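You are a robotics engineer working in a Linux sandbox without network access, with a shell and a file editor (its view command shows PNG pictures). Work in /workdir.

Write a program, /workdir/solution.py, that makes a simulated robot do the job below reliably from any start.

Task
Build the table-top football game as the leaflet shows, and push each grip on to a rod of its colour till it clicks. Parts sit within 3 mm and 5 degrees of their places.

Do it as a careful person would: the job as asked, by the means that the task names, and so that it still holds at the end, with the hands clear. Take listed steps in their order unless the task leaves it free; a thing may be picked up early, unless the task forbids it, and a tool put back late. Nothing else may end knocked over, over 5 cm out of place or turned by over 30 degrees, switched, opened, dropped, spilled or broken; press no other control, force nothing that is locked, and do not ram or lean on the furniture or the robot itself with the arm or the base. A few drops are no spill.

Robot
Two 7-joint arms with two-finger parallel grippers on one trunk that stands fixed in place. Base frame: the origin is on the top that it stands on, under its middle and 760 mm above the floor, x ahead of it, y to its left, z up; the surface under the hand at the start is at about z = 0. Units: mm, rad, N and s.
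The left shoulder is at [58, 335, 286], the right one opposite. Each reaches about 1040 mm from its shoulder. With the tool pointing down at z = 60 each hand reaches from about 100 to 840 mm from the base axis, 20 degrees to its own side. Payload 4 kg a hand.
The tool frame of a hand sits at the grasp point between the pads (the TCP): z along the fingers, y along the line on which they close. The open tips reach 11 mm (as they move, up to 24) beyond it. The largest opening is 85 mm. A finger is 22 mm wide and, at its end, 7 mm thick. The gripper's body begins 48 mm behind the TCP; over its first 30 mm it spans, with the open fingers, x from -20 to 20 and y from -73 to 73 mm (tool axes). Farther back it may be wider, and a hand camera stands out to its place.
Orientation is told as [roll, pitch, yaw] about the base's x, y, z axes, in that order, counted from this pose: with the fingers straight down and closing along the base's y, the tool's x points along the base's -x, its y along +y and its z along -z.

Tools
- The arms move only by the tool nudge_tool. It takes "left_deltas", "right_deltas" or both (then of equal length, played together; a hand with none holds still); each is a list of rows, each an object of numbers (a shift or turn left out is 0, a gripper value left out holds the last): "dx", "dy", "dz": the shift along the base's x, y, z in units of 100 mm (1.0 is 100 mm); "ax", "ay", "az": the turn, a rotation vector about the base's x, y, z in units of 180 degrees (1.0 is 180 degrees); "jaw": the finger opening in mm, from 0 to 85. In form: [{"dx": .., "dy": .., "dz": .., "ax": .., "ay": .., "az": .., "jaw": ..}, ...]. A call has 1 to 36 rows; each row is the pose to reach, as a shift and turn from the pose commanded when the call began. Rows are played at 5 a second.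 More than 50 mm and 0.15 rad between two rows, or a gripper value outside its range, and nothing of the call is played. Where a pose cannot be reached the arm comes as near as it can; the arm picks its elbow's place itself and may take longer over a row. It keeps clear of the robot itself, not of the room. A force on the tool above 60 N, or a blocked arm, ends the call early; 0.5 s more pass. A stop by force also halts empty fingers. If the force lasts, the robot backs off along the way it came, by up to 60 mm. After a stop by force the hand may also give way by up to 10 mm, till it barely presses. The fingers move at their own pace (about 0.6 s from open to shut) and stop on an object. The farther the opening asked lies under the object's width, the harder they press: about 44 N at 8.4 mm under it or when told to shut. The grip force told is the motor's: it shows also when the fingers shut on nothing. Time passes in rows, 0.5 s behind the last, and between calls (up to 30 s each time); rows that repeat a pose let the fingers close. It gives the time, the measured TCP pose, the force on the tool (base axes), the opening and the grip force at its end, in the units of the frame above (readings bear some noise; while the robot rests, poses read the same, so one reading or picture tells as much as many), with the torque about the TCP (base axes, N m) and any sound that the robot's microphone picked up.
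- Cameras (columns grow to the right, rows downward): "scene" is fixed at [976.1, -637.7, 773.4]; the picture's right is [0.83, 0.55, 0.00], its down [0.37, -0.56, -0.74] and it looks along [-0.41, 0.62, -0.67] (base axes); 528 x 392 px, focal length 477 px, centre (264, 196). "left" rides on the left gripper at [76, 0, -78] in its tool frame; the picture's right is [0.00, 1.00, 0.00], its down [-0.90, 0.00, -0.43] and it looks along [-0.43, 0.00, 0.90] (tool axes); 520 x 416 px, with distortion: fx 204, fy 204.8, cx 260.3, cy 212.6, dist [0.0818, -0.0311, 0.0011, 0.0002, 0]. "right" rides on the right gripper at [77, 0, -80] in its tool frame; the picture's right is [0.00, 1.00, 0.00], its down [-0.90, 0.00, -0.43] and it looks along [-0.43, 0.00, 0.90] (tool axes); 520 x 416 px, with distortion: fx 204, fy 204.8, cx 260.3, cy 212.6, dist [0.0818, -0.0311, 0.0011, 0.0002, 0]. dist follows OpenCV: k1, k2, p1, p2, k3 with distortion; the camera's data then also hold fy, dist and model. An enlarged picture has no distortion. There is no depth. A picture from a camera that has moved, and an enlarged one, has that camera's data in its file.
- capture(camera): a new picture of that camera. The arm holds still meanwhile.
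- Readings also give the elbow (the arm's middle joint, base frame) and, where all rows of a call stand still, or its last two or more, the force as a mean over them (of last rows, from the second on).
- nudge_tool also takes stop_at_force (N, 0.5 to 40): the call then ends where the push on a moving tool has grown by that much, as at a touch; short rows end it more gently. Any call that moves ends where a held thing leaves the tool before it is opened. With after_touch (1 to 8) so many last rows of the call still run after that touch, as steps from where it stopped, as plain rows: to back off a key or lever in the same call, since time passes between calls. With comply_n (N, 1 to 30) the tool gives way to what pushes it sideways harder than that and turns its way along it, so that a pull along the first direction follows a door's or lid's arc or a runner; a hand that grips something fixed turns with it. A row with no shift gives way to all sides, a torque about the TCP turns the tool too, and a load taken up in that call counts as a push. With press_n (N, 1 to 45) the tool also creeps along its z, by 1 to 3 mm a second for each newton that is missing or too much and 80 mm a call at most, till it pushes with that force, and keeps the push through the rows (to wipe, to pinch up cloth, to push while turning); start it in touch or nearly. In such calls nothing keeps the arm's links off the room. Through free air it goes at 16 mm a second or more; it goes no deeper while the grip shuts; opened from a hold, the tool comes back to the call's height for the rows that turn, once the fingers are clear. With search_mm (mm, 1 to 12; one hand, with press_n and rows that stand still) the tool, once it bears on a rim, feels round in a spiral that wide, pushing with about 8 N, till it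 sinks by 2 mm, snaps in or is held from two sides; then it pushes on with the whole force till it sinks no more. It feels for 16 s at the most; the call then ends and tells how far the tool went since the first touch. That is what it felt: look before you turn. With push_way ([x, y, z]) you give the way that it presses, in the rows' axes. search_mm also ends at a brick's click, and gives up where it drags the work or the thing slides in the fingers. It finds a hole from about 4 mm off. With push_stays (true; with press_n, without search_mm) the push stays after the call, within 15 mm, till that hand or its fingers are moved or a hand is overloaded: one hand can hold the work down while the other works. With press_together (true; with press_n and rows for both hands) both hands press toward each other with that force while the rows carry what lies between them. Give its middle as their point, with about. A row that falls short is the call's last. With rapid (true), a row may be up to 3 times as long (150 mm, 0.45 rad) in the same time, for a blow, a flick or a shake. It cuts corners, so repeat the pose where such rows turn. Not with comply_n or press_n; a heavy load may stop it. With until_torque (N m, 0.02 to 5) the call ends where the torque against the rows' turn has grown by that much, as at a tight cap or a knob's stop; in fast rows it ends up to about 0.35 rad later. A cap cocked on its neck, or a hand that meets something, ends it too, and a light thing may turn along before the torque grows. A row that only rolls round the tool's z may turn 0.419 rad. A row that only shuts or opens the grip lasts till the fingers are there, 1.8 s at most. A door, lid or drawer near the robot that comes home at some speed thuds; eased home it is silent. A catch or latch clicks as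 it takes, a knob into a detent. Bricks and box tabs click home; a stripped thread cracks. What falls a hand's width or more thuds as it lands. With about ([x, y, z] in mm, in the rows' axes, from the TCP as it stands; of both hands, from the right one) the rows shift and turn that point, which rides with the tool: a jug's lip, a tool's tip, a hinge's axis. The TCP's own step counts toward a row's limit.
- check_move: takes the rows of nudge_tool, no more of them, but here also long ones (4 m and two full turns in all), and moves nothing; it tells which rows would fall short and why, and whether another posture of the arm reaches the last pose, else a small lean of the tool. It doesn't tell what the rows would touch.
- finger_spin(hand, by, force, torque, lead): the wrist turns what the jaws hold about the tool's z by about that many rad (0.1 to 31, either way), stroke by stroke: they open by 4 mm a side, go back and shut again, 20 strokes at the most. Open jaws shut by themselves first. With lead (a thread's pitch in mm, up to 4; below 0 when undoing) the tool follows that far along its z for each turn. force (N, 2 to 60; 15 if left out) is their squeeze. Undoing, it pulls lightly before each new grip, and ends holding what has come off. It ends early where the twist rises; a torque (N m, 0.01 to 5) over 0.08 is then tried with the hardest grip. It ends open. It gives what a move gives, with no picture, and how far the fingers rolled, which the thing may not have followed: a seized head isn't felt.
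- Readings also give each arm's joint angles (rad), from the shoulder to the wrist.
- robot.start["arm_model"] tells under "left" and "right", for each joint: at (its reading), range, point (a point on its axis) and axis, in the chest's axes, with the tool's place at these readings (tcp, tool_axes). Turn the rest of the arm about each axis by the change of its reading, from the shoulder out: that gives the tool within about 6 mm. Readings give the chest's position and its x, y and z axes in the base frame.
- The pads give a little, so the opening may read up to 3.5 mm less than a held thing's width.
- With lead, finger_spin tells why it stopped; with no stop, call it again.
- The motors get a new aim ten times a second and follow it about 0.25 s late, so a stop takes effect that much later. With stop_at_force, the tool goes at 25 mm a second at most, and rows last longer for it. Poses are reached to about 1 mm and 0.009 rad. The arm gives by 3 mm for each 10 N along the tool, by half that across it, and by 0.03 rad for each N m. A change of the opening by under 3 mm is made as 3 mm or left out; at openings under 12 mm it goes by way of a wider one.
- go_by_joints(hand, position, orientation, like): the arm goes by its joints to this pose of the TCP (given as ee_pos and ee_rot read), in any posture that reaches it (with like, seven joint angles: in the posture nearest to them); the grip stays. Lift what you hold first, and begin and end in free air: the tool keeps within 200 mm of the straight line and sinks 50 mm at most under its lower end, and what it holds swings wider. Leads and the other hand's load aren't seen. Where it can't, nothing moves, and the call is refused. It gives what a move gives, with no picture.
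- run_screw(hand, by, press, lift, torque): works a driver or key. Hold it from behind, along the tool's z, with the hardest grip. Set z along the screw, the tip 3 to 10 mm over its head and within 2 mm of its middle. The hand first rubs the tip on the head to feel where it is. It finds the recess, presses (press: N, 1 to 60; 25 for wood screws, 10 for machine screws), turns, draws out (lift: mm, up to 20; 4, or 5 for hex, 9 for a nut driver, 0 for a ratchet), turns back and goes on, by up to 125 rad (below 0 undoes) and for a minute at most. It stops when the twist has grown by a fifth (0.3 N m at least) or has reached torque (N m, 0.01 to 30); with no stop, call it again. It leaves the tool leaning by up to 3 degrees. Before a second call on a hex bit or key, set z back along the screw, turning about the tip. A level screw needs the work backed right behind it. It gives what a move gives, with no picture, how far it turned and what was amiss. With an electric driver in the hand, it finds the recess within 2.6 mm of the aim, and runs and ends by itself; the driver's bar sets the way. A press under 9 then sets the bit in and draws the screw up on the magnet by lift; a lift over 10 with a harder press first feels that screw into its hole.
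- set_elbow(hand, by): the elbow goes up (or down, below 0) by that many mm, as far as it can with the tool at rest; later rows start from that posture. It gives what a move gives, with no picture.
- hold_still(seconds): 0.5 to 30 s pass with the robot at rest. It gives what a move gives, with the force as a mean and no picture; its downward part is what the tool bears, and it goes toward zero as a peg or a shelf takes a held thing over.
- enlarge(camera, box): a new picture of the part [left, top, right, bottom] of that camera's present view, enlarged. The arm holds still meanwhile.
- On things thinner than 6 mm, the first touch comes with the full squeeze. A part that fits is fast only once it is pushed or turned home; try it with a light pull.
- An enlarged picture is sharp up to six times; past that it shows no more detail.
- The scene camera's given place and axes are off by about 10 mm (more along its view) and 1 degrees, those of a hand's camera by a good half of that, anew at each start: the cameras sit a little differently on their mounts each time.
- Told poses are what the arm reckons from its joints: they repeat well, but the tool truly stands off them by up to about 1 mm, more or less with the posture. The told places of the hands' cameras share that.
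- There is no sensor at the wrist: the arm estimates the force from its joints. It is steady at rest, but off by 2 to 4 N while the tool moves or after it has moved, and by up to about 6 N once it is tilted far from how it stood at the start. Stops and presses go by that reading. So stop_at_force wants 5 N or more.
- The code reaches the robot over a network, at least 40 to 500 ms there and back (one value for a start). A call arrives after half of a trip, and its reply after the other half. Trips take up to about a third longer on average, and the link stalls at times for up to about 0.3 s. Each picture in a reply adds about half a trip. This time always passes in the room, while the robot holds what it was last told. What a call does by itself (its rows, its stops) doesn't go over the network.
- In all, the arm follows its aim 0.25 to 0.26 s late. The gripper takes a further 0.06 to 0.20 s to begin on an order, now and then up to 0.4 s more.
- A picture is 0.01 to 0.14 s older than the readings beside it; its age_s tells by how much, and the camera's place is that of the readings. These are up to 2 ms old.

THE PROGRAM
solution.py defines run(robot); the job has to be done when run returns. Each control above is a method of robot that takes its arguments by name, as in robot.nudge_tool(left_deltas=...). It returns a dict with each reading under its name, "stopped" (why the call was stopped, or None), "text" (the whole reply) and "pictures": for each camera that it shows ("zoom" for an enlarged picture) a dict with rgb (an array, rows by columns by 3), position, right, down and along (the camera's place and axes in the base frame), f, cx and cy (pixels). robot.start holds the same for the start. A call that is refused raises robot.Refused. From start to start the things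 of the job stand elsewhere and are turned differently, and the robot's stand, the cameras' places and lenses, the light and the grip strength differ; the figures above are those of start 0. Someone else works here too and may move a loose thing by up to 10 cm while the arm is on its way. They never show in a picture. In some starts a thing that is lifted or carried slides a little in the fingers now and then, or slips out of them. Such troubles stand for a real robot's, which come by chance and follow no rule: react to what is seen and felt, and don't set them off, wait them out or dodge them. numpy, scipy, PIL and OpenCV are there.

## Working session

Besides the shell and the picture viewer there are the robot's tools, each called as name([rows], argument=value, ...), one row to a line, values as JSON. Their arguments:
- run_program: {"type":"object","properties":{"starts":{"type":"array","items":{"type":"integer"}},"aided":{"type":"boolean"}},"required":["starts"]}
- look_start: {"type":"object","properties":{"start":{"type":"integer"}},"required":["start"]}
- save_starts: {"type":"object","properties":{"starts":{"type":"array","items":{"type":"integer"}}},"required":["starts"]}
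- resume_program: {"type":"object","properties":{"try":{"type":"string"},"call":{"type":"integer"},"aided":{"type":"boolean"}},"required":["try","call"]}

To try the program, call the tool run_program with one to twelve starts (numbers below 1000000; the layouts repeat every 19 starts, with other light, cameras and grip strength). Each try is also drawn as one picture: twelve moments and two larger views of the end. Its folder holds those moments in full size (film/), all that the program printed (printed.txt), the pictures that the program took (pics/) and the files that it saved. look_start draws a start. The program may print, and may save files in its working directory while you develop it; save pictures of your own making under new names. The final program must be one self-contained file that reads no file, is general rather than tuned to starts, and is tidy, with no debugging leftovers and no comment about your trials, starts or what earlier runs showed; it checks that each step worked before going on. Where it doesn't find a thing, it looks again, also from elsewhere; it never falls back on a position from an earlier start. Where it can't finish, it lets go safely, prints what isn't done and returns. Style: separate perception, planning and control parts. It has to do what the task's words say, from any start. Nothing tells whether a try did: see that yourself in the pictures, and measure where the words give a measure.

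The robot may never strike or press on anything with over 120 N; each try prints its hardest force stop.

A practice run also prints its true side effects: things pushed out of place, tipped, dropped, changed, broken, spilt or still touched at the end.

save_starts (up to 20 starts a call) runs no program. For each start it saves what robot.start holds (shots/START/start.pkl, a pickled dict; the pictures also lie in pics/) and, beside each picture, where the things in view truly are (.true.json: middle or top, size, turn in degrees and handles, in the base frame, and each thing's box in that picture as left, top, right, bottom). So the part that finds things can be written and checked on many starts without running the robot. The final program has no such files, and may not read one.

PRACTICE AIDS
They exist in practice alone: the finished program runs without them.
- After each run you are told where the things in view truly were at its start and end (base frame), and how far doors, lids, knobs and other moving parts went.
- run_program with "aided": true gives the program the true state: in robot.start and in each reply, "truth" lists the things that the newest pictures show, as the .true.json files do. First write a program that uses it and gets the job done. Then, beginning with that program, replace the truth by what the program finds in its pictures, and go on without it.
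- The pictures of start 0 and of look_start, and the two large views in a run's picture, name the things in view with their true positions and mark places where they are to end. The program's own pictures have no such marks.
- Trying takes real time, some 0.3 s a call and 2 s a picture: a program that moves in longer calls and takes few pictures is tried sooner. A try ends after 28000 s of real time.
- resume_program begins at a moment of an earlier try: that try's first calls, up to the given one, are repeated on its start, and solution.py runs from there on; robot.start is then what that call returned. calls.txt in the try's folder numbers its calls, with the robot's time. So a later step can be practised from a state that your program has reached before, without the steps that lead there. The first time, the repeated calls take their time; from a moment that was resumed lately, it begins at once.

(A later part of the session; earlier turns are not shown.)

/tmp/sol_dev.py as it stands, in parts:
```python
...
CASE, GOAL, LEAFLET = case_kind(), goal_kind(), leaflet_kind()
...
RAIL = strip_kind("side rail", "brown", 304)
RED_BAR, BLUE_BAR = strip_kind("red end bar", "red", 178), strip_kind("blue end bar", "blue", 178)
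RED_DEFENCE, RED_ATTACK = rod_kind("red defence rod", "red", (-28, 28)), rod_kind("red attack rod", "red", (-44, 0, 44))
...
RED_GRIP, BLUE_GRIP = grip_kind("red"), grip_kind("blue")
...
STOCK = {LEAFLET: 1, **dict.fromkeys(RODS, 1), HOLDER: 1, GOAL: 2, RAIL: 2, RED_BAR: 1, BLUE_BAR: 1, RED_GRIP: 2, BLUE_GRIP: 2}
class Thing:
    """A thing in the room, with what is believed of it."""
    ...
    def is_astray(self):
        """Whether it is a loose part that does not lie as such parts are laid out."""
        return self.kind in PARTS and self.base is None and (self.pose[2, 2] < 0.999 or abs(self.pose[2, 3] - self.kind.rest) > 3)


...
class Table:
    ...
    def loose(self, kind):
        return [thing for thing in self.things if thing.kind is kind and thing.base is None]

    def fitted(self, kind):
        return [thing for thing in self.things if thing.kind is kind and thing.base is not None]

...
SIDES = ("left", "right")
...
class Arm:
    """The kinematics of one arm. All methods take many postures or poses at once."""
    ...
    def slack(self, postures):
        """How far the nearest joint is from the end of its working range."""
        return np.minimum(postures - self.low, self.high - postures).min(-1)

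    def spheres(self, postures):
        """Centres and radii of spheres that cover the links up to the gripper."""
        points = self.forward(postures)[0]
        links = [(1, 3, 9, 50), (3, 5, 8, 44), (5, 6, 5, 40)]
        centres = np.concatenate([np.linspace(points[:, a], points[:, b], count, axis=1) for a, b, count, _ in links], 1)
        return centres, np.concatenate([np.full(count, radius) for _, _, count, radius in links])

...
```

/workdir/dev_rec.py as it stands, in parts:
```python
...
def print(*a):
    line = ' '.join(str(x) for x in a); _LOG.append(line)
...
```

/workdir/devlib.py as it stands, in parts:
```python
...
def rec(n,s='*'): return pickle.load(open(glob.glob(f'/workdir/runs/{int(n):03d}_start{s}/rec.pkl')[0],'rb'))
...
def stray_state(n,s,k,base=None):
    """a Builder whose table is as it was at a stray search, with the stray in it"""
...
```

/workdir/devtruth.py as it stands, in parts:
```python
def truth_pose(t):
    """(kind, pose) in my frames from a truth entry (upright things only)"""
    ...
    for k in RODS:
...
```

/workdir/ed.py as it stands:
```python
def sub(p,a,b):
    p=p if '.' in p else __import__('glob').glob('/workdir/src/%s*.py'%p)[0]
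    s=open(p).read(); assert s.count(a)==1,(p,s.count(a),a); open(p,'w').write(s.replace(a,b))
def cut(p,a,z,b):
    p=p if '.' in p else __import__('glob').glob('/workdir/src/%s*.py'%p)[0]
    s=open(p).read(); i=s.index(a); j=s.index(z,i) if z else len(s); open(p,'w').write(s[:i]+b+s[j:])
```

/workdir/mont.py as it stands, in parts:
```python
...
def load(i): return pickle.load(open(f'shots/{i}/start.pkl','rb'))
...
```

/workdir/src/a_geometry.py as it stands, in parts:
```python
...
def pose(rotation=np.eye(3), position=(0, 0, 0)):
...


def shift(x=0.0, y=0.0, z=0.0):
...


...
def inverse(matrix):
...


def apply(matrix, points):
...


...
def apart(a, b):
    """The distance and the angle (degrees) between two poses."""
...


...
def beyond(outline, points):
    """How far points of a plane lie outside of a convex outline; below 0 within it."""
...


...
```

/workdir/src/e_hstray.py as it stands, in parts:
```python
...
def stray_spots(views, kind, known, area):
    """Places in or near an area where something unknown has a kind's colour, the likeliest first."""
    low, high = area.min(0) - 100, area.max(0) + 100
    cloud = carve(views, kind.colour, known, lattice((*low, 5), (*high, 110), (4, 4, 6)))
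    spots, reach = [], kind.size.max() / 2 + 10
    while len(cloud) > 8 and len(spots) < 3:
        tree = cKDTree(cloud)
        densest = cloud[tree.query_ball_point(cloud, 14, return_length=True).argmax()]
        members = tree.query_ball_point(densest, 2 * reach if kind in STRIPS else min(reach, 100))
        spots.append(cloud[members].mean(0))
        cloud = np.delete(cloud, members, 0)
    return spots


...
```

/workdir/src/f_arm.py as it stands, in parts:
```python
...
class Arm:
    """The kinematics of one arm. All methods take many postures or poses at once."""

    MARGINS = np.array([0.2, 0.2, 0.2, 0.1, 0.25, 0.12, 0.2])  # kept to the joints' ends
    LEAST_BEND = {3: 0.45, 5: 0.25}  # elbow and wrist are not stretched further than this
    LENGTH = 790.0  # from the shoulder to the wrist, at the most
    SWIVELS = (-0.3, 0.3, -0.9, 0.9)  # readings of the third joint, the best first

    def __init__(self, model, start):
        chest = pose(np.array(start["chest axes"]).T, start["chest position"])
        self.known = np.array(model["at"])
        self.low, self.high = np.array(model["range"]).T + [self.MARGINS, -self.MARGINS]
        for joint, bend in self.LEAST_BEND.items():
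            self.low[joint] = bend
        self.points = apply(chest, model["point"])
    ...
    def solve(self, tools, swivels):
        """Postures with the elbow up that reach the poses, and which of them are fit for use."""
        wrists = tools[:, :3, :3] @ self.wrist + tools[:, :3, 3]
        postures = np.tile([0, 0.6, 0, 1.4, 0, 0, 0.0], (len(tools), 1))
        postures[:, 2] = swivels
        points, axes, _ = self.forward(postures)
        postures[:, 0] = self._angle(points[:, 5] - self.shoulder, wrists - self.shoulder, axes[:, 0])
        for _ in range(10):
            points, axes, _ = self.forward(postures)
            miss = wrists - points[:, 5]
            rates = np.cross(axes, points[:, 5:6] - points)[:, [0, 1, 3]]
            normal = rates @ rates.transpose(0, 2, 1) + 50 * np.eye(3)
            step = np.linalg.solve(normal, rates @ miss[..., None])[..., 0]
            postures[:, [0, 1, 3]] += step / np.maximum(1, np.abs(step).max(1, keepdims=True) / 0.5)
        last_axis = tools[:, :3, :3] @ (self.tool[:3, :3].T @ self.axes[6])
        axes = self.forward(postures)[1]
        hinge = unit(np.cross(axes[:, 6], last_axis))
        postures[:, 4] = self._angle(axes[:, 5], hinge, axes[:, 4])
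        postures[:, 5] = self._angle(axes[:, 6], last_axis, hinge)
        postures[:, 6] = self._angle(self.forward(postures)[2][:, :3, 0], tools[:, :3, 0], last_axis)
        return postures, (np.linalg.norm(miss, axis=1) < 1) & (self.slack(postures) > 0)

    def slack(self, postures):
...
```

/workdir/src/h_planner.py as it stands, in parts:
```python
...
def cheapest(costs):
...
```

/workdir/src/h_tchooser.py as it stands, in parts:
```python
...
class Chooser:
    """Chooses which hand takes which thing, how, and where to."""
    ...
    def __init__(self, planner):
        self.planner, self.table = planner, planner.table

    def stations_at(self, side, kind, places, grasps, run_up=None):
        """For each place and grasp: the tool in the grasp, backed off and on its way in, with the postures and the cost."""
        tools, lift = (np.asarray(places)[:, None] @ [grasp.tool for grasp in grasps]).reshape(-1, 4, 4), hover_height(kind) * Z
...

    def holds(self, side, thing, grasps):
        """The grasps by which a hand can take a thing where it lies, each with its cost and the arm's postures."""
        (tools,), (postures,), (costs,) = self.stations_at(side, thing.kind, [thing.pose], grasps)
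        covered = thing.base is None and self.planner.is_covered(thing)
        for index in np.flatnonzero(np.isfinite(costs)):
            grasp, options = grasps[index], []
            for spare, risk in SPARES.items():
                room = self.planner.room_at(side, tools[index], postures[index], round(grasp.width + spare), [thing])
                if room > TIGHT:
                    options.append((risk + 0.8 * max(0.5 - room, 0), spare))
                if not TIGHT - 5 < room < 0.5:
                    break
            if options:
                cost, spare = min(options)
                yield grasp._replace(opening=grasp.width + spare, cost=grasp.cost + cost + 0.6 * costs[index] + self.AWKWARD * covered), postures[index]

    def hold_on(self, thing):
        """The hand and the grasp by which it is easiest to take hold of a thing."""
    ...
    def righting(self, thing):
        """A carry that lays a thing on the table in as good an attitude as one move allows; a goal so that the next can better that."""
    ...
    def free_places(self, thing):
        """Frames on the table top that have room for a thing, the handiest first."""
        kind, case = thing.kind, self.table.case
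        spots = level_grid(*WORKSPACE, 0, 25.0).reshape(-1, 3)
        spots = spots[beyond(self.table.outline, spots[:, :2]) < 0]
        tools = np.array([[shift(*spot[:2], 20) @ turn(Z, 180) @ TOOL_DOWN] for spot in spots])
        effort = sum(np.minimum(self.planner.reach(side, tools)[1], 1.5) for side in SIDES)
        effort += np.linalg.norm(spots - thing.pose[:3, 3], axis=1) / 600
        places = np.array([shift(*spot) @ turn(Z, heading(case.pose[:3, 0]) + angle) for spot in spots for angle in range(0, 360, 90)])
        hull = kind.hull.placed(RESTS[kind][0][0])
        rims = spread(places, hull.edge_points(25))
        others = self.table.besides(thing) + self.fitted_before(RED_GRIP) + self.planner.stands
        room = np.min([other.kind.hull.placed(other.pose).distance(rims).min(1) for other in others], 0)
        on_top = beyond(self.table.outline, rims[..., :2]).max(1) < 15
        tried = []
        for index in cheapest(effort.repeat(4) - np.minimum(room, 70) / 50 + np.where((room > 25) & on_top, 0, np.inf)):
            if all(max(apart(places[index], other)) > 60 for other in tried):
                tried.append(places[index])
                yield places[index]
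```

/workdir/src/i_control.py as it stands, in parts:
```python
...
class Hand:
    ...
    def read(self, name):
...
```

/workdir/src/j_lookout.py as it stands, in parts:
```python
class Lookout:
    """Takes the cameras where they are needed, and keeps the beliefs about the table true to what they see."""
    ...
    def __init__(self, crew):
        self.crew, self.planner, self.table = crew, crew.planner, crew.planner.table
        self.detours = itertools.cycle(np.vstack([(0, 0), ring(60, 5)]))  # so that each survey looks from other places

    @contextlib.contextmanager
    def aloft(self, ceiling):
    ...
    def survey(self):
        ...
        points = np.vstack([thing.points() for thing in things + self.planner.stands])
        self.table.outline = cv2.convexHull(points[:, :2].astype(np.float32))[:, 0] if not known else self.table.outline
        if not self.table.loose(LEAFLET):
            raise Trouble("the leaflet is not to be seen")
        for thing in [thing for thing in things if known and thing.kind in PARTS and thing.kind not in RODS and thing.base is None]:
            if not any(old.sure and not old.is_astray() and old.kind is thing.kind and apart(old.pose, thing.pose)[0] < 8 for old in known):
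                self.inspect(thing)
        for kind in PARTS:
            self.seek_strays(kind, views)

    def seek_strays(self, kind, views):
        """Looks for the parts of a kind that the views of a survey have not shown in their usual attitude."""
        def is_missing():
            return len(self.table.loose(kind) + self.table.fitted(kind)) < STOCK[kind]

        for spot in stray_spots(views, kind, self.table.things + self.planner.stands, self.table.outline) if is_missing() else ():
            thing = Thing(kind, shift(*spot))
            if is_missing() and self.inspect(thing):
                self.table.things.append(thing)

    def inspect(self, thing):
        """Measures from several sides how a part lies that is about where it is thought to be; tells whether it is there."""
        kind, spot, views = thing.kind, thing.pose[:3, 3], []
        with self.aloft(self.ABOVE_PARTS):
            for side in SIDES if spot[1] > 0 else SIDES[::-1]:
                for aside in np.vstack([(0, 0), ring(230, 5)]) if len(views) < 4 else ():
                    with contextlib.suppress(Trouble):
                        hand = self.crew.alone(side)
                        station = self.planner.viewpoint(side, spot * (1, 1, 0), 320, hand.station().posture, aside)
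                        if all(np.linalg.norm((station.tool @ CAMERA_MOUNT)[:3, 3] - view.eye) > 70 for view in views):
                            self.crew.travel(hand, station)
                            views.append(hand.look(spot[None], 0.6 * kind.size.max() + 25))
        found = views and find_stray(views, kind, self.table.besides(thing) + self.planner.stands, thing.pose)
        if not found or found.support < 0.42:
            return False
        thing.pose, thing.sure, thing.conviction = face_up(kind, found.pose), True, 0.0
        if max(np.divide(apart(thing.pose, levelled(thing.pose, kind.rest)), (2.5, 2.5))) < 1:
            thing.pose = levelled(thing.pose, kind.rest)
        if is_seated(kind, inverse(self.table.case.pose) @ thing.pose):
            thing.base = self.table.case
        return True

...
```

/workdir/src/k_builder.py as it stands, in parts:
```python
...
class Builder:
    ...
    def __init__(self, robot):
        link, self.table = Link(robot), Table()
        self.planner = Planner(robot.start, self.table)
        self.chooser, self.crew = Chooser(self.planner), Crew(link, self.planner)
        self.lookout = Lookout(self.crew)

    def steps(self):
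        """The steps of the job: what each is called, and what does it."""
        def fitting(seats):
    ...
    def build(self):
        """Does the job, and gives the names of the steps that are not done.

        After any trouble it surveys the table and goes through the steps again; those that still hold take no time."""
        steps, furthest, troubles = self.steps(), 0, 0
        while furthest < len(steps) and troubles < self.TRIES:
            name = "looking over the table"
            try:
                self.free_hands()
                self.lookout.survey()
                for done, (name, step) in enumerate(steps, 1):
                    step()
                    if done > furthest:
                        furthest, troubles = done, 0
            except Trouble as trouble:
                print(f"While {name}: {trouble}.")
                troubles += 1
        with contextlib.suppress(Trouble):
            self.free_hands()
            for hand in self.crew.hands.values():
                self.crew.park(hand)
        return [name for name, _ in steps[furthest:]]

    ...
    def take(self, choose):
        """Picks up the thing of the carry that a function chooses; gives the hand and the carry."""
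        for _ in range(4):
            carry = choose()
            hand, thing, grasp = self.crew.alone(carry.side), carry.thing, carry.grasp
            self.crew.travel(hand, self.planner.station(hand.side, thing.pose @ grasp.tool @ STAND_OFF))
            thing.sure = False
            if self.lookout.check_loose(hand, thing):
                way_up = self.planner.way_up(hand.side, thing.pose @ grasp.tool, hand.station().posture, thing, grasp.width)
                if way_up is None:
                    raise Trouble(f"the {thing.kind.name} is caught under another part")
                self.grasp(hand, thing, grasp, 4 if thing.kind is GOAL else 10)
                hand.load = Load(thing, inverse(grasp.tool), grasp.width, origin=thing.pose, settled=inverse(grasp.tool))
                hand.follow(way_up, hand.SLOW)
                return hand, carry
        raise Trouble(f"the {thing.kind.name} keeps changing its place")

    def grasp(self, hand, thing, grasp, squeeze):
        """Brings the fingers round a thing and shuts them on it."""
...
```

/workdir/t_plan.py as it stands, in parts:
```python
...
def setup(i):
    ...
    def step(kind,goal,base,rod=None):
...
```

```bash
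cd /workdir; export OMP_NUM_THREADS=1; grep -l "REFUSED go_by" runs/*/log.txt | head -40; cat > t_trunk.py <<'E'
from devlib import *
import os
rows=[]
for f in sorted(glob.glob('runs/03[0-4]_*/rec.pkl')):
    R=pickle.load(open(f,'rb')); arms={s:Arm(R['start']['arm_model'][s],R['start']) for s in SIDES}
    for k,(n,kw,r) in enumerate(R['log'],1):
        if n=='go_by_joints' and isinstance(r,str): P=[(kw['hand'],np.array(kw['like']),'REF')]
        elif not isinstance(r,str) and n in('go_by_joints','nudge_tool'): P=[(s,np.array(r[s+'_joint angles']),'ok') for s in SIDES]
        else: continue
        for s,q,t in P:
            c,rad=arms[s].spheres(q[None]); d=np.linalg.norm(c[0,:,:2],axis=1)-rad; i=d.argmin()
            if t=='REF' or d[i]<110: rows.append((round(d[i]),t,f[5:17],k,s,i,c[0,i].round(),q.round(2)))
rows.sort(key=lambda r:r[0])
for r in rows[:30]+[r for r in rows[30:] if r[1]=='REF']: print(*r)
E
python3 t_trunk.py
```

```text
runs/020_start1/log.txt
runs/021_start11/log.txt
runs/021_start4/log.txt
runs/023_start14/log.txt
runs/024_start0/log.txt
runs/024_start17/log.txt
runs/033_start64/log.txt
runs/034_start88/log.txt
-35 ok 030_start39/ 250 right 10 [  8.  -2. 565.] [-1.33 -0.83 -1.86  1.32 -0.78  1.54  0.79]
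-29 REF 034_start88/ 399 right 8 [ 18.  11. 529.] [ 1.71  0.95  0.22  1.24  0.17  1.45 -2.23]
-29 ok 034_start88/ 966 right 8 [ 12. -17. 563.] [ 1.74  0.85  0.33  1.27  0.32  1.53 -2.26]
-27 REF 034_start88/ 293 right 7 [ -8. -21. 474.] [ 1.81  1.03  0.3   1.2   0.26  1.53 -2.45]
-27 REF 034_start88/ 875 right 7 [ -9. -22. 475.] [ 1.81  1.03  0.3   1.21  0.26  1.53 -2.46]
-27 REF 034_start88/ 967 right 7 [-11. -20. 472.] [ 1.81  1.04  0.3   1.18  0.25  1.55 -2.45]
-26 REF 034_start88/ 205 right 7 [-11. -21. 474.] [ 1.82  1.03  0.3   1.19  0.26  1.54 -2.46]
-13 ok 034_start88/ 292 right 10 [ 29.  12. 562.] [ 1.7   0.8   0.23  1.18  0.15  1.6  -2.23]
-9 ok 030_start39/ 251 right 7 [ 40.  11. 425.] [-1.55 -1.17 -2.02  0.77 -0.97  1.57  0.66]
0 ok 034_start88/ 204 right 8 [ 46. -19. 569.] [ 1.63  0.83  0.11  1.25  0.37  1.52 -2.46]
1 ok 034_start88/ 398 right 8 [ 51.  -7. 556.] [ 1.62  0.87  0.16  1.29  0.07  1.37 -1.99]
1 ok 034_start88/ 874 right 8 [ 47. -21. 571.] [ 1.63  0.82  0.34  1.39  0.18  1.52 -2.24]
6 ok 034_start88/ 968 right 11 [ 50.   7. 611.] [ 1.69  0.63  0.34  1.1   0.33  1.89 -2.01]
8 ok 034_start88/ 403 right 12 [ 52.   9. 630.] [ 1.64  0.51  0.11  1.23  0.22  1.57 -1.29]
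17 ok 034_start88/ 965 right 10 [ 53. -31. 599.] [ 1.66  0.66  0.34  1.35  0.39  1.52 -2.09]
26 ok 030_start39/ 254 right 7 [ 76.   7. 435.] [-1.66 -1.15 -2.59  0.88 -0.53  1.23  0.54]
27 ok 030_start39/ 255 right 7 [ 77.   7. 435.] [-1.67 -1.14 -2.59  0.88 -0.53  1.23  0.54]
28 ok 030_start39/ 256 right 7 [ 78.  -4. 457.] [-1.67 -1.08 -2.58  0.83 -0.5   1.34  0.52]
32 ok 034_start88/ 291 right 8 [ 77. -28. 578.] [ 1.53  0.8   0.22  1.19  0.16  1.58 -2.02]
35 ok 034_start88/ 876 right 11 [ 79.  -0. 615.] [ 1.61  0.61  0.36  1.14  0.24  1.94 -2.06]
37 ok 034_start88/ 397 right 8 [ 81. -32. 583.] [ 1.52  0.79  0.08  1.35 -0.02  1.27 -1.75]
43 ok 034_start88/ 294 right 8 [ 85. -36. 586.] [ 1.5   0.77  0.21  1.17  0.14  1.6  -1.97]
44 ok 031_start62/ 385 right 8 [ 93. -17. 565.] [ 1.49  0.83  0.8   1.4  -0.29  0.84 -2.4 ]
44 ok 031_start62/ 386 right 8 [ 93. -16. 565.] [ 1.49  0.84  0.8   1.4  -0.29  0.84 -2.4 ]
44 ok 031_start62/ 387 right 8 [ 93. -16. 565.] [ 1.49  0.84  0.8   1.4  -0.29  0.84 -2.4 ]
44 ok 031_start62/ 388 right 8 [ 93. -16. 565.] [ 1.49  0.84  0.8   1.4  -0.29  0.84 -2.4 ]
44 ok 031_start62/ 389 right 8 [ 93. -16. 565.] [ 1.49  0.84  0.8   1.4  -0.29  0.84 -2.4 ]
44 ok 031_start62/ 390 right 8 [ 93. -16. 565.] [ 1.49  0.84  0.8   1.4  -0.29  0.84 -2.4 ]
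44 ok 031_start62/ 391 right 8 [ 93. -16. 565.] [ 1.49  0.84  0.8   1.4  -0.29  0.84 -2.4 ]
44 ok 031_start62/ 392 right 8 [ 93. -16. 565.] [ 1.49  0.84  0.8   1.4  -0.29  0.84 -2.4 ]
83 REF 033_start64/ 489 left 7 [130.  29. 486.] [ 1.36  1.   -0.3   1.3   0.97  1.42 -2.42]
```

```bash
cd /workdir; export OMP_NUM_THREADS=1; cat t_plan.py; cat src/e_gfind.py | sed -n 1,210p
```

```text
exec(open('devlib.py').read())
def layout(i):
    T={}
    for f in glob.glob(f'shots/{i}/pics/*.true.json'):
        for t in json.load(open(f))['things']: T[(t['name'],tuple(t['centre']))]=t
    L=[Thing(*truth_pose(t)) for t in T.values() if truth_pose(t)[0]]
    rods=[t for t in L if t.kind in RODS]; C=[t for t in L if t.kind is CASE][0]
    if not any(t.kind is HOLDER for t in L): L.append(Thing(HOLDER,shift(*np.mean([r.pose[:2,3] for r in rods],0))@turn(Z,heading(rods[0].pose[:3,0]))))
    if not any(t.kind is LEAFLET for t in L):
        a=-45 if i in(12,13) else 0; L.append(Thing(LEAFLET,shift(*C.pose[:2,3])@turn(Z,a)@shift(-195 if i not in(5,13) else -225)))
    tb=Table(); tb.things=L; tb.case=C; tb.outline=cv2.convexHull(np.vstack([t.points()[:,:2] for t in L]+[[(0,-335),(0,335)]]).astype(np.float32))[:,0]; return tb
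def lean(T): return int(round(np.degrees(np.arccos(np.clip(-T[2,2],-1,1)))))
def setup(i):
    S=pickle.load(open(f'shots/{i}/start.pkl','rb')); T=layout(i); return Planner(S,T),T
if __name__=='__main__':
  for i in map(int,sys.argv[1:]):
    P,T=setup(i); Ch=Chooser(P); case=T.case; out=[]; t0=time.time()
    def do(c,base,tag=''):
        out.append(tag+f'{c.side[0]}{lean(c.thing.pose@c.grasp.tool)}'+(f'/{lean(c.goal@c.grasp.tool)}b{lean(base.pose@c.brace.tool)}' if c.brace else '')+(f'+{c.grasp.opening-c.grasp.width:.0f}' if c.grasp.opening-c.grasp.width<13 else '')+(f'!{c.cost:.1f}' if c.cost>2.5 else '')+(f'->{c.goal[:2,3].round()}' if tag else '')); c.thing.pose=c.goal; c.thing.base=base
    for t in [t for k in STRIPS+GRIPS for t in T.loose(k)]:
        if not Ch.stays_in_reach(t):
            c=Ch.relay([t],Ch.stays_in_reach)
            if c: do(c,None,'EARLY '+t.kind.name+' ')
            else: out.append('[early %s]'%t.kind.name)
    def step(kind,goal,base,rod=None):
        for _ in range(3):
            try: c=Ch.towards(T.loose(kind),goal,rod)
            except Trouble: out.append(f'[{kind.name}]'); t=T.loose(kind)[0]; t.pose=goal; t.base=base; return
            if apart(c.goal,goal)[0]<1:
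                ld=Load(c.thing,inverse(c.grasp.tool),c.grasp.width,c.thing.pose); ab=moved((shift(*(rod.pose[:3,0]*RUN_UP)) if rod else np.eye(4))@c.goal@c.grasp.tool,(0,0,hover_height(kind)))
                try: st=P.peek(c.side,ab,round(c.grasp.width),ld); out.append('<%.0f:%.0f>'%(apart(st.tool,ab)[0],P.sight_of_pitch(st.tool,round(c.grasp.width),ld)))
                except Trouble: out.append('<NOPEEK>')
                return do(c,base)
            do(c,None,'RELAY ')
    for seat in SEATS: step(seat.kind,case.pose@seat.pose,case)
    for k in RODS:
        rod=T.fitted(k)[0]; step(RED_GRIP if k.colour=='red' else BLUE_GRIP,rod.pose@GRIP_ON_ROD,rod,rod)
    print(i,' '.join(out),'%.0fs'%(time.time()-t0),flush=True)
# ---- Finding things --------------------------------------------------------------------

def level_grid(xs, ys, z, cell):
    """Points of a level rectangle, as the pixels of a map."""
    x, y = np.meshgrid(np.arange(xs[0], xs[1] + 0.1, cell), np.arange(ys[0], ys[1] + 0.1, cell))
    return np.dstack([x, y, np.full(x.shape, float(z))])


def spot_case(view):
    """Roughly where the case is, from its pitch's colours and lines; None if it is not in view."""
    table, green = level_grid(*WORKSPACE, FLOOR_Z, 6.0), view.mask("green")
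    density = cv2.GaussianBlur(view.read(green, view.project(table)[0]), (0, 0), 10)
    middle = table[np.unravel_index(density.argmax(), density.shape)]
    span = 2 * int(5 * view.project(middle)[1]) + 5
    light = view.image.min(2)
    ridges = (light > 1.15 * cv2.blur(light, (span, span))) & (cv2.blur(green.astype(np.float32), (span, span)) > 0.35)
    layers = np.dstack([green, view.mask("red"), view.mask("blue"), ridges]).astype(np.float32)
    x, y, _ = level_grid((-140, 140), (-74, 74), 0, 2.0).transpose(2, 0, 1)
    area = (np.abs(x) > 107) & (np.abs(y) < 34)
    lines = (np.abs(x) < 2.5) | (np.abs(np.hypot(x, y) - 23.3) < 2.5)
    pattern = np.dstack([1.0 - 2 * area, 3 * area * (x < 0), 3 * area * (x > 0), 12 * (lines - lines.mean())]).astype(np.float32)
    window = level_grid((-240, 240), (-134, 134), FLOOR_Z, 2.0)

    def match(angle):
        frame = shift(*middle[:2]) @ turn(Z, angle)
        ground = view.read(layers, view.project(apply(frame, window))[0])
        _, score, _, (column, row) = cv2.minMaxLoc(cv2.matchTemplate(ground, pattern, cv2.TM_CCORR))
        return score / area.size, angle, frame @ shift(2 * column - 100, 2 * row - 60)

    rough = max(map(match, np.arange(0, 360, 6.0)))[1]
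    score, _, where = max(map(match, rough + np.arange(-4, 4.1, 1.0)))
    return where if score > 0.3 else None


class Plan:
    """Views laid flat, as maps of the table at any height."""

    CELL = 2.0

    def __init__(self, views, known=()):
        self.views, self.origin = views, np.array(WORKSPACE)[:, 0]
        self.size = tuple(int(span / self.CELL) for span in np.ptp(WORKSPACE, axis=1))
        self.known, self.cover = known, boxes_of(known)
        solids = [solid for thing in known for solid in outer_solids(thing)]
        self.shown = [~(view.hidden | view.cover(solids, 2)) for view in views]

    def map(self, colour, levels, unseen=0.0):
        """How surely an upright body that spans the levels has that colour, for each cell."""
        total, weight = np.float32(1e-3 * unseen), np.float32(1e-3)
        for view, shown in zip(self.views, self.shown):
            layers = np.dstack([view.mask(colour) & shown, shown]).astype(np.float32)
            flat = np.min([self._flatten(view, layers, z) for z in levels], 0)
            total, weight = total + flat[..., 0], weight + flat[..., 1]
        return total / weight

    def _flatten(self, view, layers, z):
        cells = np.float32([(0, 0), (50, 0), (0, 50), (50, 50)]) + np.float32((view.on_level(view.centre, z)[0, :2] - self.origin) / self.CELL)
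        pixels = view.project(np.c_[cells * self.CELL + self.origin, np.full(4, z)])[0]
        return cv2.warpPerspective(layers, cv2.getPerspectiveTransform(np.float32(pixels), cells), self.size)

    def at(self, ground, points):
        """The values of a map at points."""
        cells = np.clip(((points[..., :2] - self.origin) / self.CELL).round().astype(int), 0, np.array(self.size) - 1)
        return ground[cells[..., 1], cells[..., 0]]

    def blobs(self, ground):
        """The middle, the extent and the area of each patch of a map."""
        _, _, stats, middles = cv2.connectedComponentsWithStats((ground > 0.5).astype(np.uint8))
        return [(middle, box[:4], box[4] * self.CELL ** 2) for middle, box in zip(middles[1:] * self.CELL + self.origin, stats[1:])]

    def footprints(self, ground, length, width, least=0.45):
        """The poses on the table of rectangles of that size that stand out in a map, best first."""
        inner = [int(side / self.CELL / 2 - 0.4) * 2 + 1 for side in (length, width)]
        outer = [inner[0] + 12, inner[1] + 8]
        share, found = np.prod(inner) / np.prod(outer), []
        solid = cv2.morphologyEx(ground, cv2.MORPH_OPEN, np.ones((inner[1] // 2 + 1,) * 2, np.uint8))
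        for _, (left, top, wide, high), area in self.blobs(solid):
            if area < 0.3 * length * width or np.hypot(wide, high) < 0.45 * inner[0]:
                continue
            middle, span = (float(left + wide / 2), float(top + high / 2)), int(np.hypot(wide, high) + outer[0] / 2)
            for angle in np.arange(0, 180, np.clip(300 / length, 1.5, 6)):
                warp = cv2.getRotationMatrix2D(middle, angle, 1.0) + [[0, 0, span / 2 - middle[0]], [0, 0, span / 2 - middle[1]]]
                turned = cv2.warpAffine(ground, warp, (span, span))
                inside, both = (cv2.blur(turned, tuple(size), borderType=cv2.BORDER_CONSTANT) for size in (inner, outer))
                score = inside - (both - share * inside) / (1 - share)
                if score.max() > least:
                    peaks = (score > least) & (score == cv2.dilate(score, np.ones(inner[::-1], np.uint8)))
                    for row, column in np.argwhere(peaks)[:12]:
                        spot = (cv2.invertAffineTransform(warp) @ [column, row, 1]) * self.CELL + self.origin
                        found.append((score[row, column], shift(*spot) @ turn(Z, angle)))
        best = []
        for _, where in sorted(found, key=lambda entry: -entry[0]):
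            if all(np.any(np.abs(apply(inverse(other), where[:3, 3])[:2]) > (0.8 * length, 0.9 * width)) for other in best):
                best.append(where)
        return best

    def best_fit(self, kind, guesses, reaches):
        """The best fit from some guesses of one thing's pose, in the views that show it best."""
        def merit(pair):
            view, shown = pair
            pixels, scale = view.project(kind.hull.placed(guesses[0]).edge_points(10))
            steepness = unit(view.eye - guesses[0][:3, 3])[2]
            return view.read(shown, pixels).mean() ** 3 * np.sqrt(scale.min()) * steepness ** 2

        best = Fit(guesses[0], None, 0.0, 0.0)
        for view, _ in sorted(zip(self.views, self.shown), key=merit, reverse=True)[:3]:
            for guess in guesses if best.support < 0.72 else ():
                found = fit([view], kind, guess, on_table(guess), self.cover, reaches)
                if found.seen > 0.4 and found.support > best.support:
                    best = found
        return best


def outer_solids(thing):
    """Convex solids that take in a thing and all that it hides."""
    if thing.kind is CASE:
        return [Box.spanning((-x, x), (-y, y), (0, z)).placed(thing.pose).corners() for x, y, z in ((150, 85, WALL_Z), (176, 36, FLOOR_Z))]
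    return [box.corners() for box in thing.boxes()]


def leaflet_poses(plan):
    """The pose of the leaflet, from its bright sheet, as a list that is empty if it is not seen."""
    lean = LEAFLET.boxes[0].frame[:3, :3]
    rows = [(height, np.linspace(-195, 195, 9), 1.0) for height in (15, 100, 200, 280)]
    rows += [(height, np.array([-228, 228]), -0.5) for height in (15, 100, 200, 280)]
    rows += [(height, np.linspace(-195, 195, 9), -1.0) for height in (-18, 323)]
    maps = {height: cv2.blur(plan.map("lit white", [height * lean[2, 2]], unseen=0.4), (7, 7)) for height, _, _ in rows}

    def best(spots, angles):
        found = []
        for angle in angles:
            frame = turn(Z, angle)[:3, :3] @ lean
            scores = sum(weight * plan.at(maps[height], spots[:, None] + corners([0], ys, [height]) @ frame.T).mean(1) for height, ys, weight in rows)
            found.append((scores.max(), angle, spots[scores.argmax()]))
        return max(found, key=lambda entry: entry[0])

    _, angle, spot = best(level_grid(*WORKSPACE, 0, 20.0).reshape(-1, 3), range(0, 360, 6))
    score, angle, spot = best(spot + level_grid((-30, 30), (-30, 30), 0, 3.0).reshape(-1, 3), angle + np.arange(-6, 7))
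    if score < 1.8:
        return []
    rough = shift(*spot) @ turn(Z, angle)
    found = plan.best_fit(LEAFLET, [rough], (14, 7, 3, 2))
    return [found.pose if found.support > 0.5 and apart(found.pose, rough)[0] < 25 else rough]


def rod_guesses(plan, kind):
    """Poses of upright rods, from rows of men on a steel shaft."""
    men = [middle for middle, _, area in plan.blobs(plan.map(kind.colour, (kind.rest - 4, kind.rest + 13))) if 30 < area < 330]
    steel, guesses = plan.map("steel", [kind.rest], unseen=0.5), []
    for first, last in itertools.combinations(men, 2):
        middle = (first + last) / 2
        has_third = any(np.linalg.norm(man - middle) < 6 for man in men)
        if abs(np.linalg.norm(last - first) - np.ptp(kind.men)) < 6 and has_third == (len(kind.men) == 3):
            ways = [shift(*middle, kind.rest) @ turn(Z, heading(way)) for way in (last - first, first - last)]
            shaft = corners(np.r_[-100:-68:4, 70:102:4], (-2, 0, 2), [0])
            if plan.at(steel, apply(ways[0], shaft)).reshape(-1, 3).max(1).mean() > 0.45:
                guesses.append(ways[:1])
    return guesses


def holder_poses(plan):
    """The pose of the rod holder, as a list that is empty if it is not seen; all four rods in it give it away."""
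    rods = [thing.pose for thing in plan.known if thing.kind in RODS and thing.base is None]
    ground = ndimage.grey_closing(plan.map(HOLDER.colour, [3]), 11)
    if not rods:
        spots = [[spot, spot @ turn(Z, 90)] for spot in plan.footprints(ground, 174, 174)]
        fits = [plan.best_fit(HOLDER, ways, (16, 12, 6, 3, 1.5)) for ways in spots]
        return [found.pose for found in sorted(fits, key=lambda found: -found.support) if found.support > 0.45]
    spots = [levelled(rod, 0) @ shift(y=slot) for rod in rods for slot in HOLDER_SLOTS]
    floor = corners(np.arange(-70, 71.0, 5), np.arange(-85, 86.0, 5), [0])

    def merit(spot):
        inside = sum(np.linalg.norm(apply(inverse(spot), rod[:3, 3])[:2]) < 75 for rod in rods)
        return inside + plan.at(ground, apply(spot, floor)).mean()

    return [max(spots, key=merit)]


def find(plan, kind, least):
    """The poses of the loose things of a kind that the plan's views bear out by at least so much, the surest first."""
    if kind in (LEAFLET, HOLDER):
        return leaflet_poses(plan) if kind is LEAFLET else holder_poses(plan)
    if kind in RODS:
        guesses = rod_guesses(plan, kind)
    else:
        if kind is GOAL:
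            spots, ways = plan.footprints(plan.map("lit white", [2 * kind.rest]), 55, 34), (90, -90)
        else:
            spots = plan.footprints(plan.map(lit(kind.colour), [10, 13], unseen=0.3), *kind.size[:2], least=0.35 if kind in STRIPS else 0.5)
            ways = (0,)
        guesses = [[spot @ shift(z=kind.rest) @ turn(Z, way) for way in ways] for spot in spots]
    poses = []
    for found in sorted((plan.best_fit(kind, ways, (6, 3, 1.5, 0.8)) for ways in guesses), key=lambda found: -found.support):
        if found.support > least - 0.07 * (kind in RODS) and all(apart(found.pose, other)[0] > 12 for other in poses):
            poses.append(found.pose @ turn(Z, 180 * (kind in RODS and long_end(plan.views, found.pose, plan.cover) < 0)))
    return poses


def take_stock(views, known, least):
    """The things of the kit that views show besides the known ones."""
    things = []
    for kind, count in STOCK.items():
        missing = count - sum(thing.kind is kind for thing in known)
        if missing:
            things += [Thing(kind, where) for where in find(Plan(views, known + things), kind, least)[:missing]]
    return things
```

```bash
cd /workdir; export OMP_NUM_THREADS=1; python3 - <<'E'
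from ed import *
sub('f_arm','''    SWIVELS = (''','''    TRUNK = 95.0  # how far the middle of each link keeps from the trunk's axis
    SWIVELS = (''')
sub('f_arm','''        return postures, (np.linalg.norm(miss, axis=1) < 1) & (self.slack(postures) > 0)
''','''        off_trunk = np.linalg.norm(self.spheres(postures)[0][..., :2], axis=2).min(1) > self.TRUNK
        return postures, (np.linalg.norm(miss, axis=1) < 1) & (self.slack(postures) > 0) & off_trunk
''')
sub('h_tchooser','''        self.planner, self.table = planner, planner.table

    def stations_at''','''        self.planner, self.table = planner, planner.table
        self.failures = []  # the carries that have ended in trouble

    def stations_at''')
sub('h_tchooser','''    def holds(self, side, thing, grasps):''','''    def mistrust(self, side, kind, grasp):
        """The added cost of a grasp, if those like it have failed more than once."""
        differences = [apart(grasp.tool, carry.grasp.tool) for carry in self.failures if carry.side == side and carry.thing.kind is kind]
        return 1.5 * max(sum(np.exp(-(distance / 30) ** 2 - (angle / 45) ** 2) for distance, angle in differences) - 1, 0)

    def holds(self, side, thing, grasps):''')
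sub('h_tchooser','''                cost, spare = min(options)
                yield grasp._replace(opening=grasp.width + spare, cost=grasp.cost + cost + 0.6 * costs[index] + self.AWKWARD * covered), postures[index]
''','''                cost, spare = min(options)
                cost += grasp.cost + 0.6 * costs[index] + self.AWKWARD * covered + self.mistrust(side, thing.kind, grasp)
                yield grasp._replace(opening=grasp.width + spare, cost=cost), postures[index]
''')
sub('h_tchooser','''        spots = spots[beyond(self.table.outline, spots[:, :2]) < 0]
''','''        ahead, aside, _ = apply(inverse(self.table.loose(LEAFLET)[0].pose), spots).T
        spots = spots[(beyond(self.table.outline, spots[:, :2]) < 0) & ((ahead > 0) | (np.abs(aside) > 260))]  # none behind the leaflet
''')
sub('k_builder','''        self.lookout = Lookout(self.crew)

''','''        self.lookout = Lookout(self.crew)
        self.carry = None  # the latest carry of the step that is under way

''')
sub('k_builder','''                    step()
                    if done''','''                    step()
                    self.carry = None
                    if done''')
sub('k_builder','''                troubles += 1
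''','''                self.chooser.failures += [self.carry] if self.carry else []
                self.carry, troubles = None, troubles + 1
''')
sub('k_builder','''            carry = choose()
''','''            self.carry = carry = choose()
''')
sub('e_hstray','''    while len(cloud) > 8 and len(spots) < 3:''','''    while len(cloud) > 8 and len(spots) < 9:''')
sub('j_lookout','''so that each survey looks from other places
''','''so that each survey looks from other places
        self.in_vain = []  # the spots at which a stray part has been looked for and not found
''')
sub('j_lookout','''            self.seek_strays(kind, views)
''','''            self.seek_strays(kind, views, [old.pose for old in known if old.kind is kind and old.sure and old.is_astray()])
''')
cut('j_lookout','    def seek_strays','    def inspect','''    def seek_strays(self, kind, views, last_seen):
        """Looks for the parts of a kind that the views of a survey have not shown in their usual attitude."""
        def is_missing():
            return len(self.table.loose(kind) + self.table.fitted(kind)) < STOCK[kind]

        spots = stray_spots(views, kind, self.table.things + self.planner.stands, self.table.outline) if is_missing() else []
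        spots.sort(key=lambda spot: sum(np.linalg.norm(spot - other) < 70 for other in self.in_vain))
        for where in last_seen + [shift(*spot) for spot in spots[:3]]:
            thing = Thing(kind, where)
            if is_missing() and self.inspect(thing):
                self.table.things.append(thing)
            elif is_missing():
                self.in_vain.append(where[:3, 3])

''')
E
cat > t_free.py <<'E'
exec(open('t_plan.py').read().split("if __name__")[0])
for i in range(19):
    P,T=setup(i); Ch=Chooser(P); out=[]
    for kind in (GOAL,RAIL,RED_BAR,RED_DEFENCE,RED_GRIP):
        L=list(itertools.islice(Ch.free_places(T.loose(kind)[0]),40)); out.append((len(L),len({tuple(p[:2,3]) for p in L}),min([round(np.linalg.norm(p[:2,3])) for p in L[:16]],default=0)))
    print(i,out)
E
python3 t_free.py; cat t_stray.py | head -30
```

```text
0 [(34, 11, 382), (4, 2, 604), (8, 4, 391), (0, 0, 0), (40, 16, 378)]
1 [(22, 9, 355), (2, 1, 537), (4, 2, 654), (0, 0, 0), (40, 18, 329)]
2 [(30, 15, 340), (6, 3, 604), (8, 4, 347), (0, 0, 0), (40, 17, 378)]
3 [(30, 13, 326), (4, 2, 539), (12, 6, 361), (0, 0, 0), (40, 17, 325)]
4 [(34, 15, 404), (2, 1, 720), (8, 4, 443), (1, 1, 437), (40, 18, 391)]
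5 [(32, 15, 382), (6, 3, 493), (6, 3, 372), (0, 0, 0), (40, 18, 372)]
6 [(40, 20, 395), (4, 2, 757), (8, 4, 424), (0, 0, 0), (40, 17, 428)]
7 [(40, 19, 395), (18, 9, 230), (40, 20, 266), (17, 17, 215), (40, 16, 437)]
8 [(40, 19, 372), (2, 1, 581), (18, 9, 389), (3, 3, 372), (40, 15, 378)]
9 [(22, 10, 320), (4, 2, 537), (4, 2, 650), (0, 0, 0), (40, 18, 329)]
10 [(40, 16, 382), (2, 1, 581), (16, 8, 354), (0, 0, 0), (40, 17, 378)]
11 [(40, 20, 426), (10, 5, 430), (34, 17, 407), (10, 10, 372), (40, 15, 428)]
12 [(24, 11, 403), (2, 1, 667), (6, 3, 451), (0, 0, 0), (40, 20, 403)]
13 [(30, 14, 451), (6, 3, 419), (12, 6, 427), (2, 2, 419), (40, 18, 437)]
14 [(36, 16, 320), (4, 2, 562), (8, 4, 425), (0, 0, 0), (40, 16, 375)]
15 [(22, 10, 478), (8, 4, 501), (10, 5, 478), (1, 1, 501), (40, 17, 437)]
16 [(40, 17, 426), (2, 1, 673), (20, 10, 305), (5, 4, 320), (40, 16, 426)]
17 [(40, 18, 395), (4, 2, 604), (18, 8, 354), (0, 0, 0), (40, 19, 378)]
18 [(40, 20, 382), (4, 2, 581), (18, 9, 354), (4, 3, 410), (40, 18, 382)]
exec(open('devlib.py').read())
import multiprocessing as mp
def job(a):
    n,s,k=a; R=rec(n,s); V,kind,known,spot,m=strays(R)[k]; t0=time.time(); f=find_stray(V,kind,known,shift(*spot))
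    T=[t for c in m['calls'] for t in R['log'][c-1][2].get('truth',[]) if t['name']==kind.name]
    return '%s:%s:%d %s %s true %s %.0fs'%(n,s,k,kind.name,f and 's%.2f at %s up %s'%(f.support,f.pose[:3,3].round(),f.pose[2,:3]),sorted({(*t['centre'],t['tilt']) for t in T},key=lambda c:np.linalg.norm(c[:3]-spot))[:1],time.time()-t0), f and [overlay(R,c,kind,f.pose,boxes_of(known),s=0.8) for c in m['calls'][:6]]
if __name__=='__main__':
    J=[(n,s,int(k)) for a in sys.argv[1:] for n,s,ks in [a.split(':')] for k in ks.split(',')]
    with mp.Pool(2) as P: A=P.map(job,J,1)
    for l,_ in A: print(l)
    sheet(A[0][1],3)
```

```bash
cd /workdir; export OMP_NUM_THREADS=1; python3 - <<'E'
from ed import *
sub('h_tchooser','''        ahead, aside, _ = apply(inverse(self.table.loose(LEAFLET)[0].pose), spots).T
        spots = spots[(beyond(self.table.outline, spots[:, :2]) < 0) & ((ahead > 0) | (np.abs(aside) > 260))]  # none behind the leaflet
''','''        spots = spots[beyond(self.table.outline, spots[:, :2]) < 0]
''')
sub('h_tchooser','''        tried = []
        for index in cheapest(effort.repeat(4) - np.minimum(room, 70) / 50 + np.where((room > 25) & on_top, 0, np.inf)):
            if all(max(apart(places[index], other)) > 60 for other in tried):
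''','''        ahead, aside, _ = apply(inverse(self.table.loose(LEAFLET)[0].pose), places[:, :3, 3]).T
        hidden, tried = (ahead < 0) & (np.abs(aside) < 260), []  # places behind the leaflet only make up for a shortage
        for index in cheapest(effort.repeat(4) - np.minimum(room, 70) / 50 + 10 * hidden + np.where((room > 25) & on_top, 0, np.inf)):
            if all(max(apart(places[index], other)) > 60 for other in tried) and not (hidden[index] and len(tried) >= 8):
''')
E
python3 t_free.py | head -14; cat > t_r88.py <<'E'
from devlib import *
for k in (147,176):
    B,t=stray_state(34,88,k)
    for step in range(3):
        t0=time.time()
        try: c=B.chooser.righting(t)
        except Trouble as e: print(e); break
        print(k,c.side,'cost %.1f'%c.cost,'w',c.grasp.width,'lean',np.degrees(np.arccos(-(t.pose@c.grasp.tool)[2,2])).round(),np.degrees(np.arccos(-(c.goal@c.grasp.tool)[2,2])).round(),'to',c.goal[:3,3].round(),'up',c.goal[2,:3].round(2),'%.0fs'%(time.time()-t0))
        t.pose=c.goal
        if not t.is_astray(): break
E
python3 t_r88.py
```

```text
0 [(34, 11, 382), (8, 4, 100), (8, 4, 391), (0, 0, 0), (40, 16, 378)]
1 [(22, 9, 355), (4, 2, 270), (8, 4, 257), (0, 0, 0), (40, 18, 329)]
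2 [(30, 15, 340), (8, 4, 100), (8, 4, 347), (0, 0, 0), (40, 17, 378)]
3 [(30, 13, 326), (4, 2, 539), (12, 6, 361), (0, 0, 0), (40, 17, 325)]
4 [(34, 15, 404), (8, 4, 280), (8, 4, 443), (8, 7, 202), (40, 18, 391)]
5 [(32, 15, 382), (6, 3, 493), (6, 3, 372), (0, 0, 0), (40, 18, 372)]
6 [(40, 20, 395), (8, 4, 125), (8, 4, 424), (6, 4, 125), (40, 17, 428)]
7 [(40, 19, 395), (18, 9, 230), (40, 20, 266), (17, 17, 215), (40, 16, 437)]
8 [(40, 19, 372), (8, 4, 100), (18, 9, 389), (3, 3, 372), (40, 15, 378)]
9 [(22, 10, 320), (4, 2, 537), (8, 4, 237), (0, 0, 0), (40, 18, 329)]
10 [(40, 16, 382), (4, 2, 301), (16, 8, 354), (0, 0, 0), (40, 17, 378)]
11 [(40, 20, 426), (10, 5, 430), (34, 17, 407), (10, 10, 372), (40, 15, 428)]
12 [(24, 11, 403), (8, 4, 226), (8, 4, 451), (8, 8, 160), (40, 20, 403)]
13 [(30, 14, 451), (8, 4, 224), (12, 6, 427), (5, 5, 146), (40, 18, 437)]
147 left cost 0.3 w 64 lean 1.0 0.0 to [600. 100.  17.] up [-1.  0.  0.] 34s
147 left cost 4.8 w 64 lean 45.0 45.0 to [600. 100.  20.] up [0. 0. 1.] 3s
176 right cost 0.3 w 64 lean 0.0 0.0 to [325. 250.  17.] up [-1.  0.  0.] 21s
176 right cost 4.3 w 64 lean 45.0 45.0 to [400. 225.  20.] up [0. 0. 1.] 3s
```

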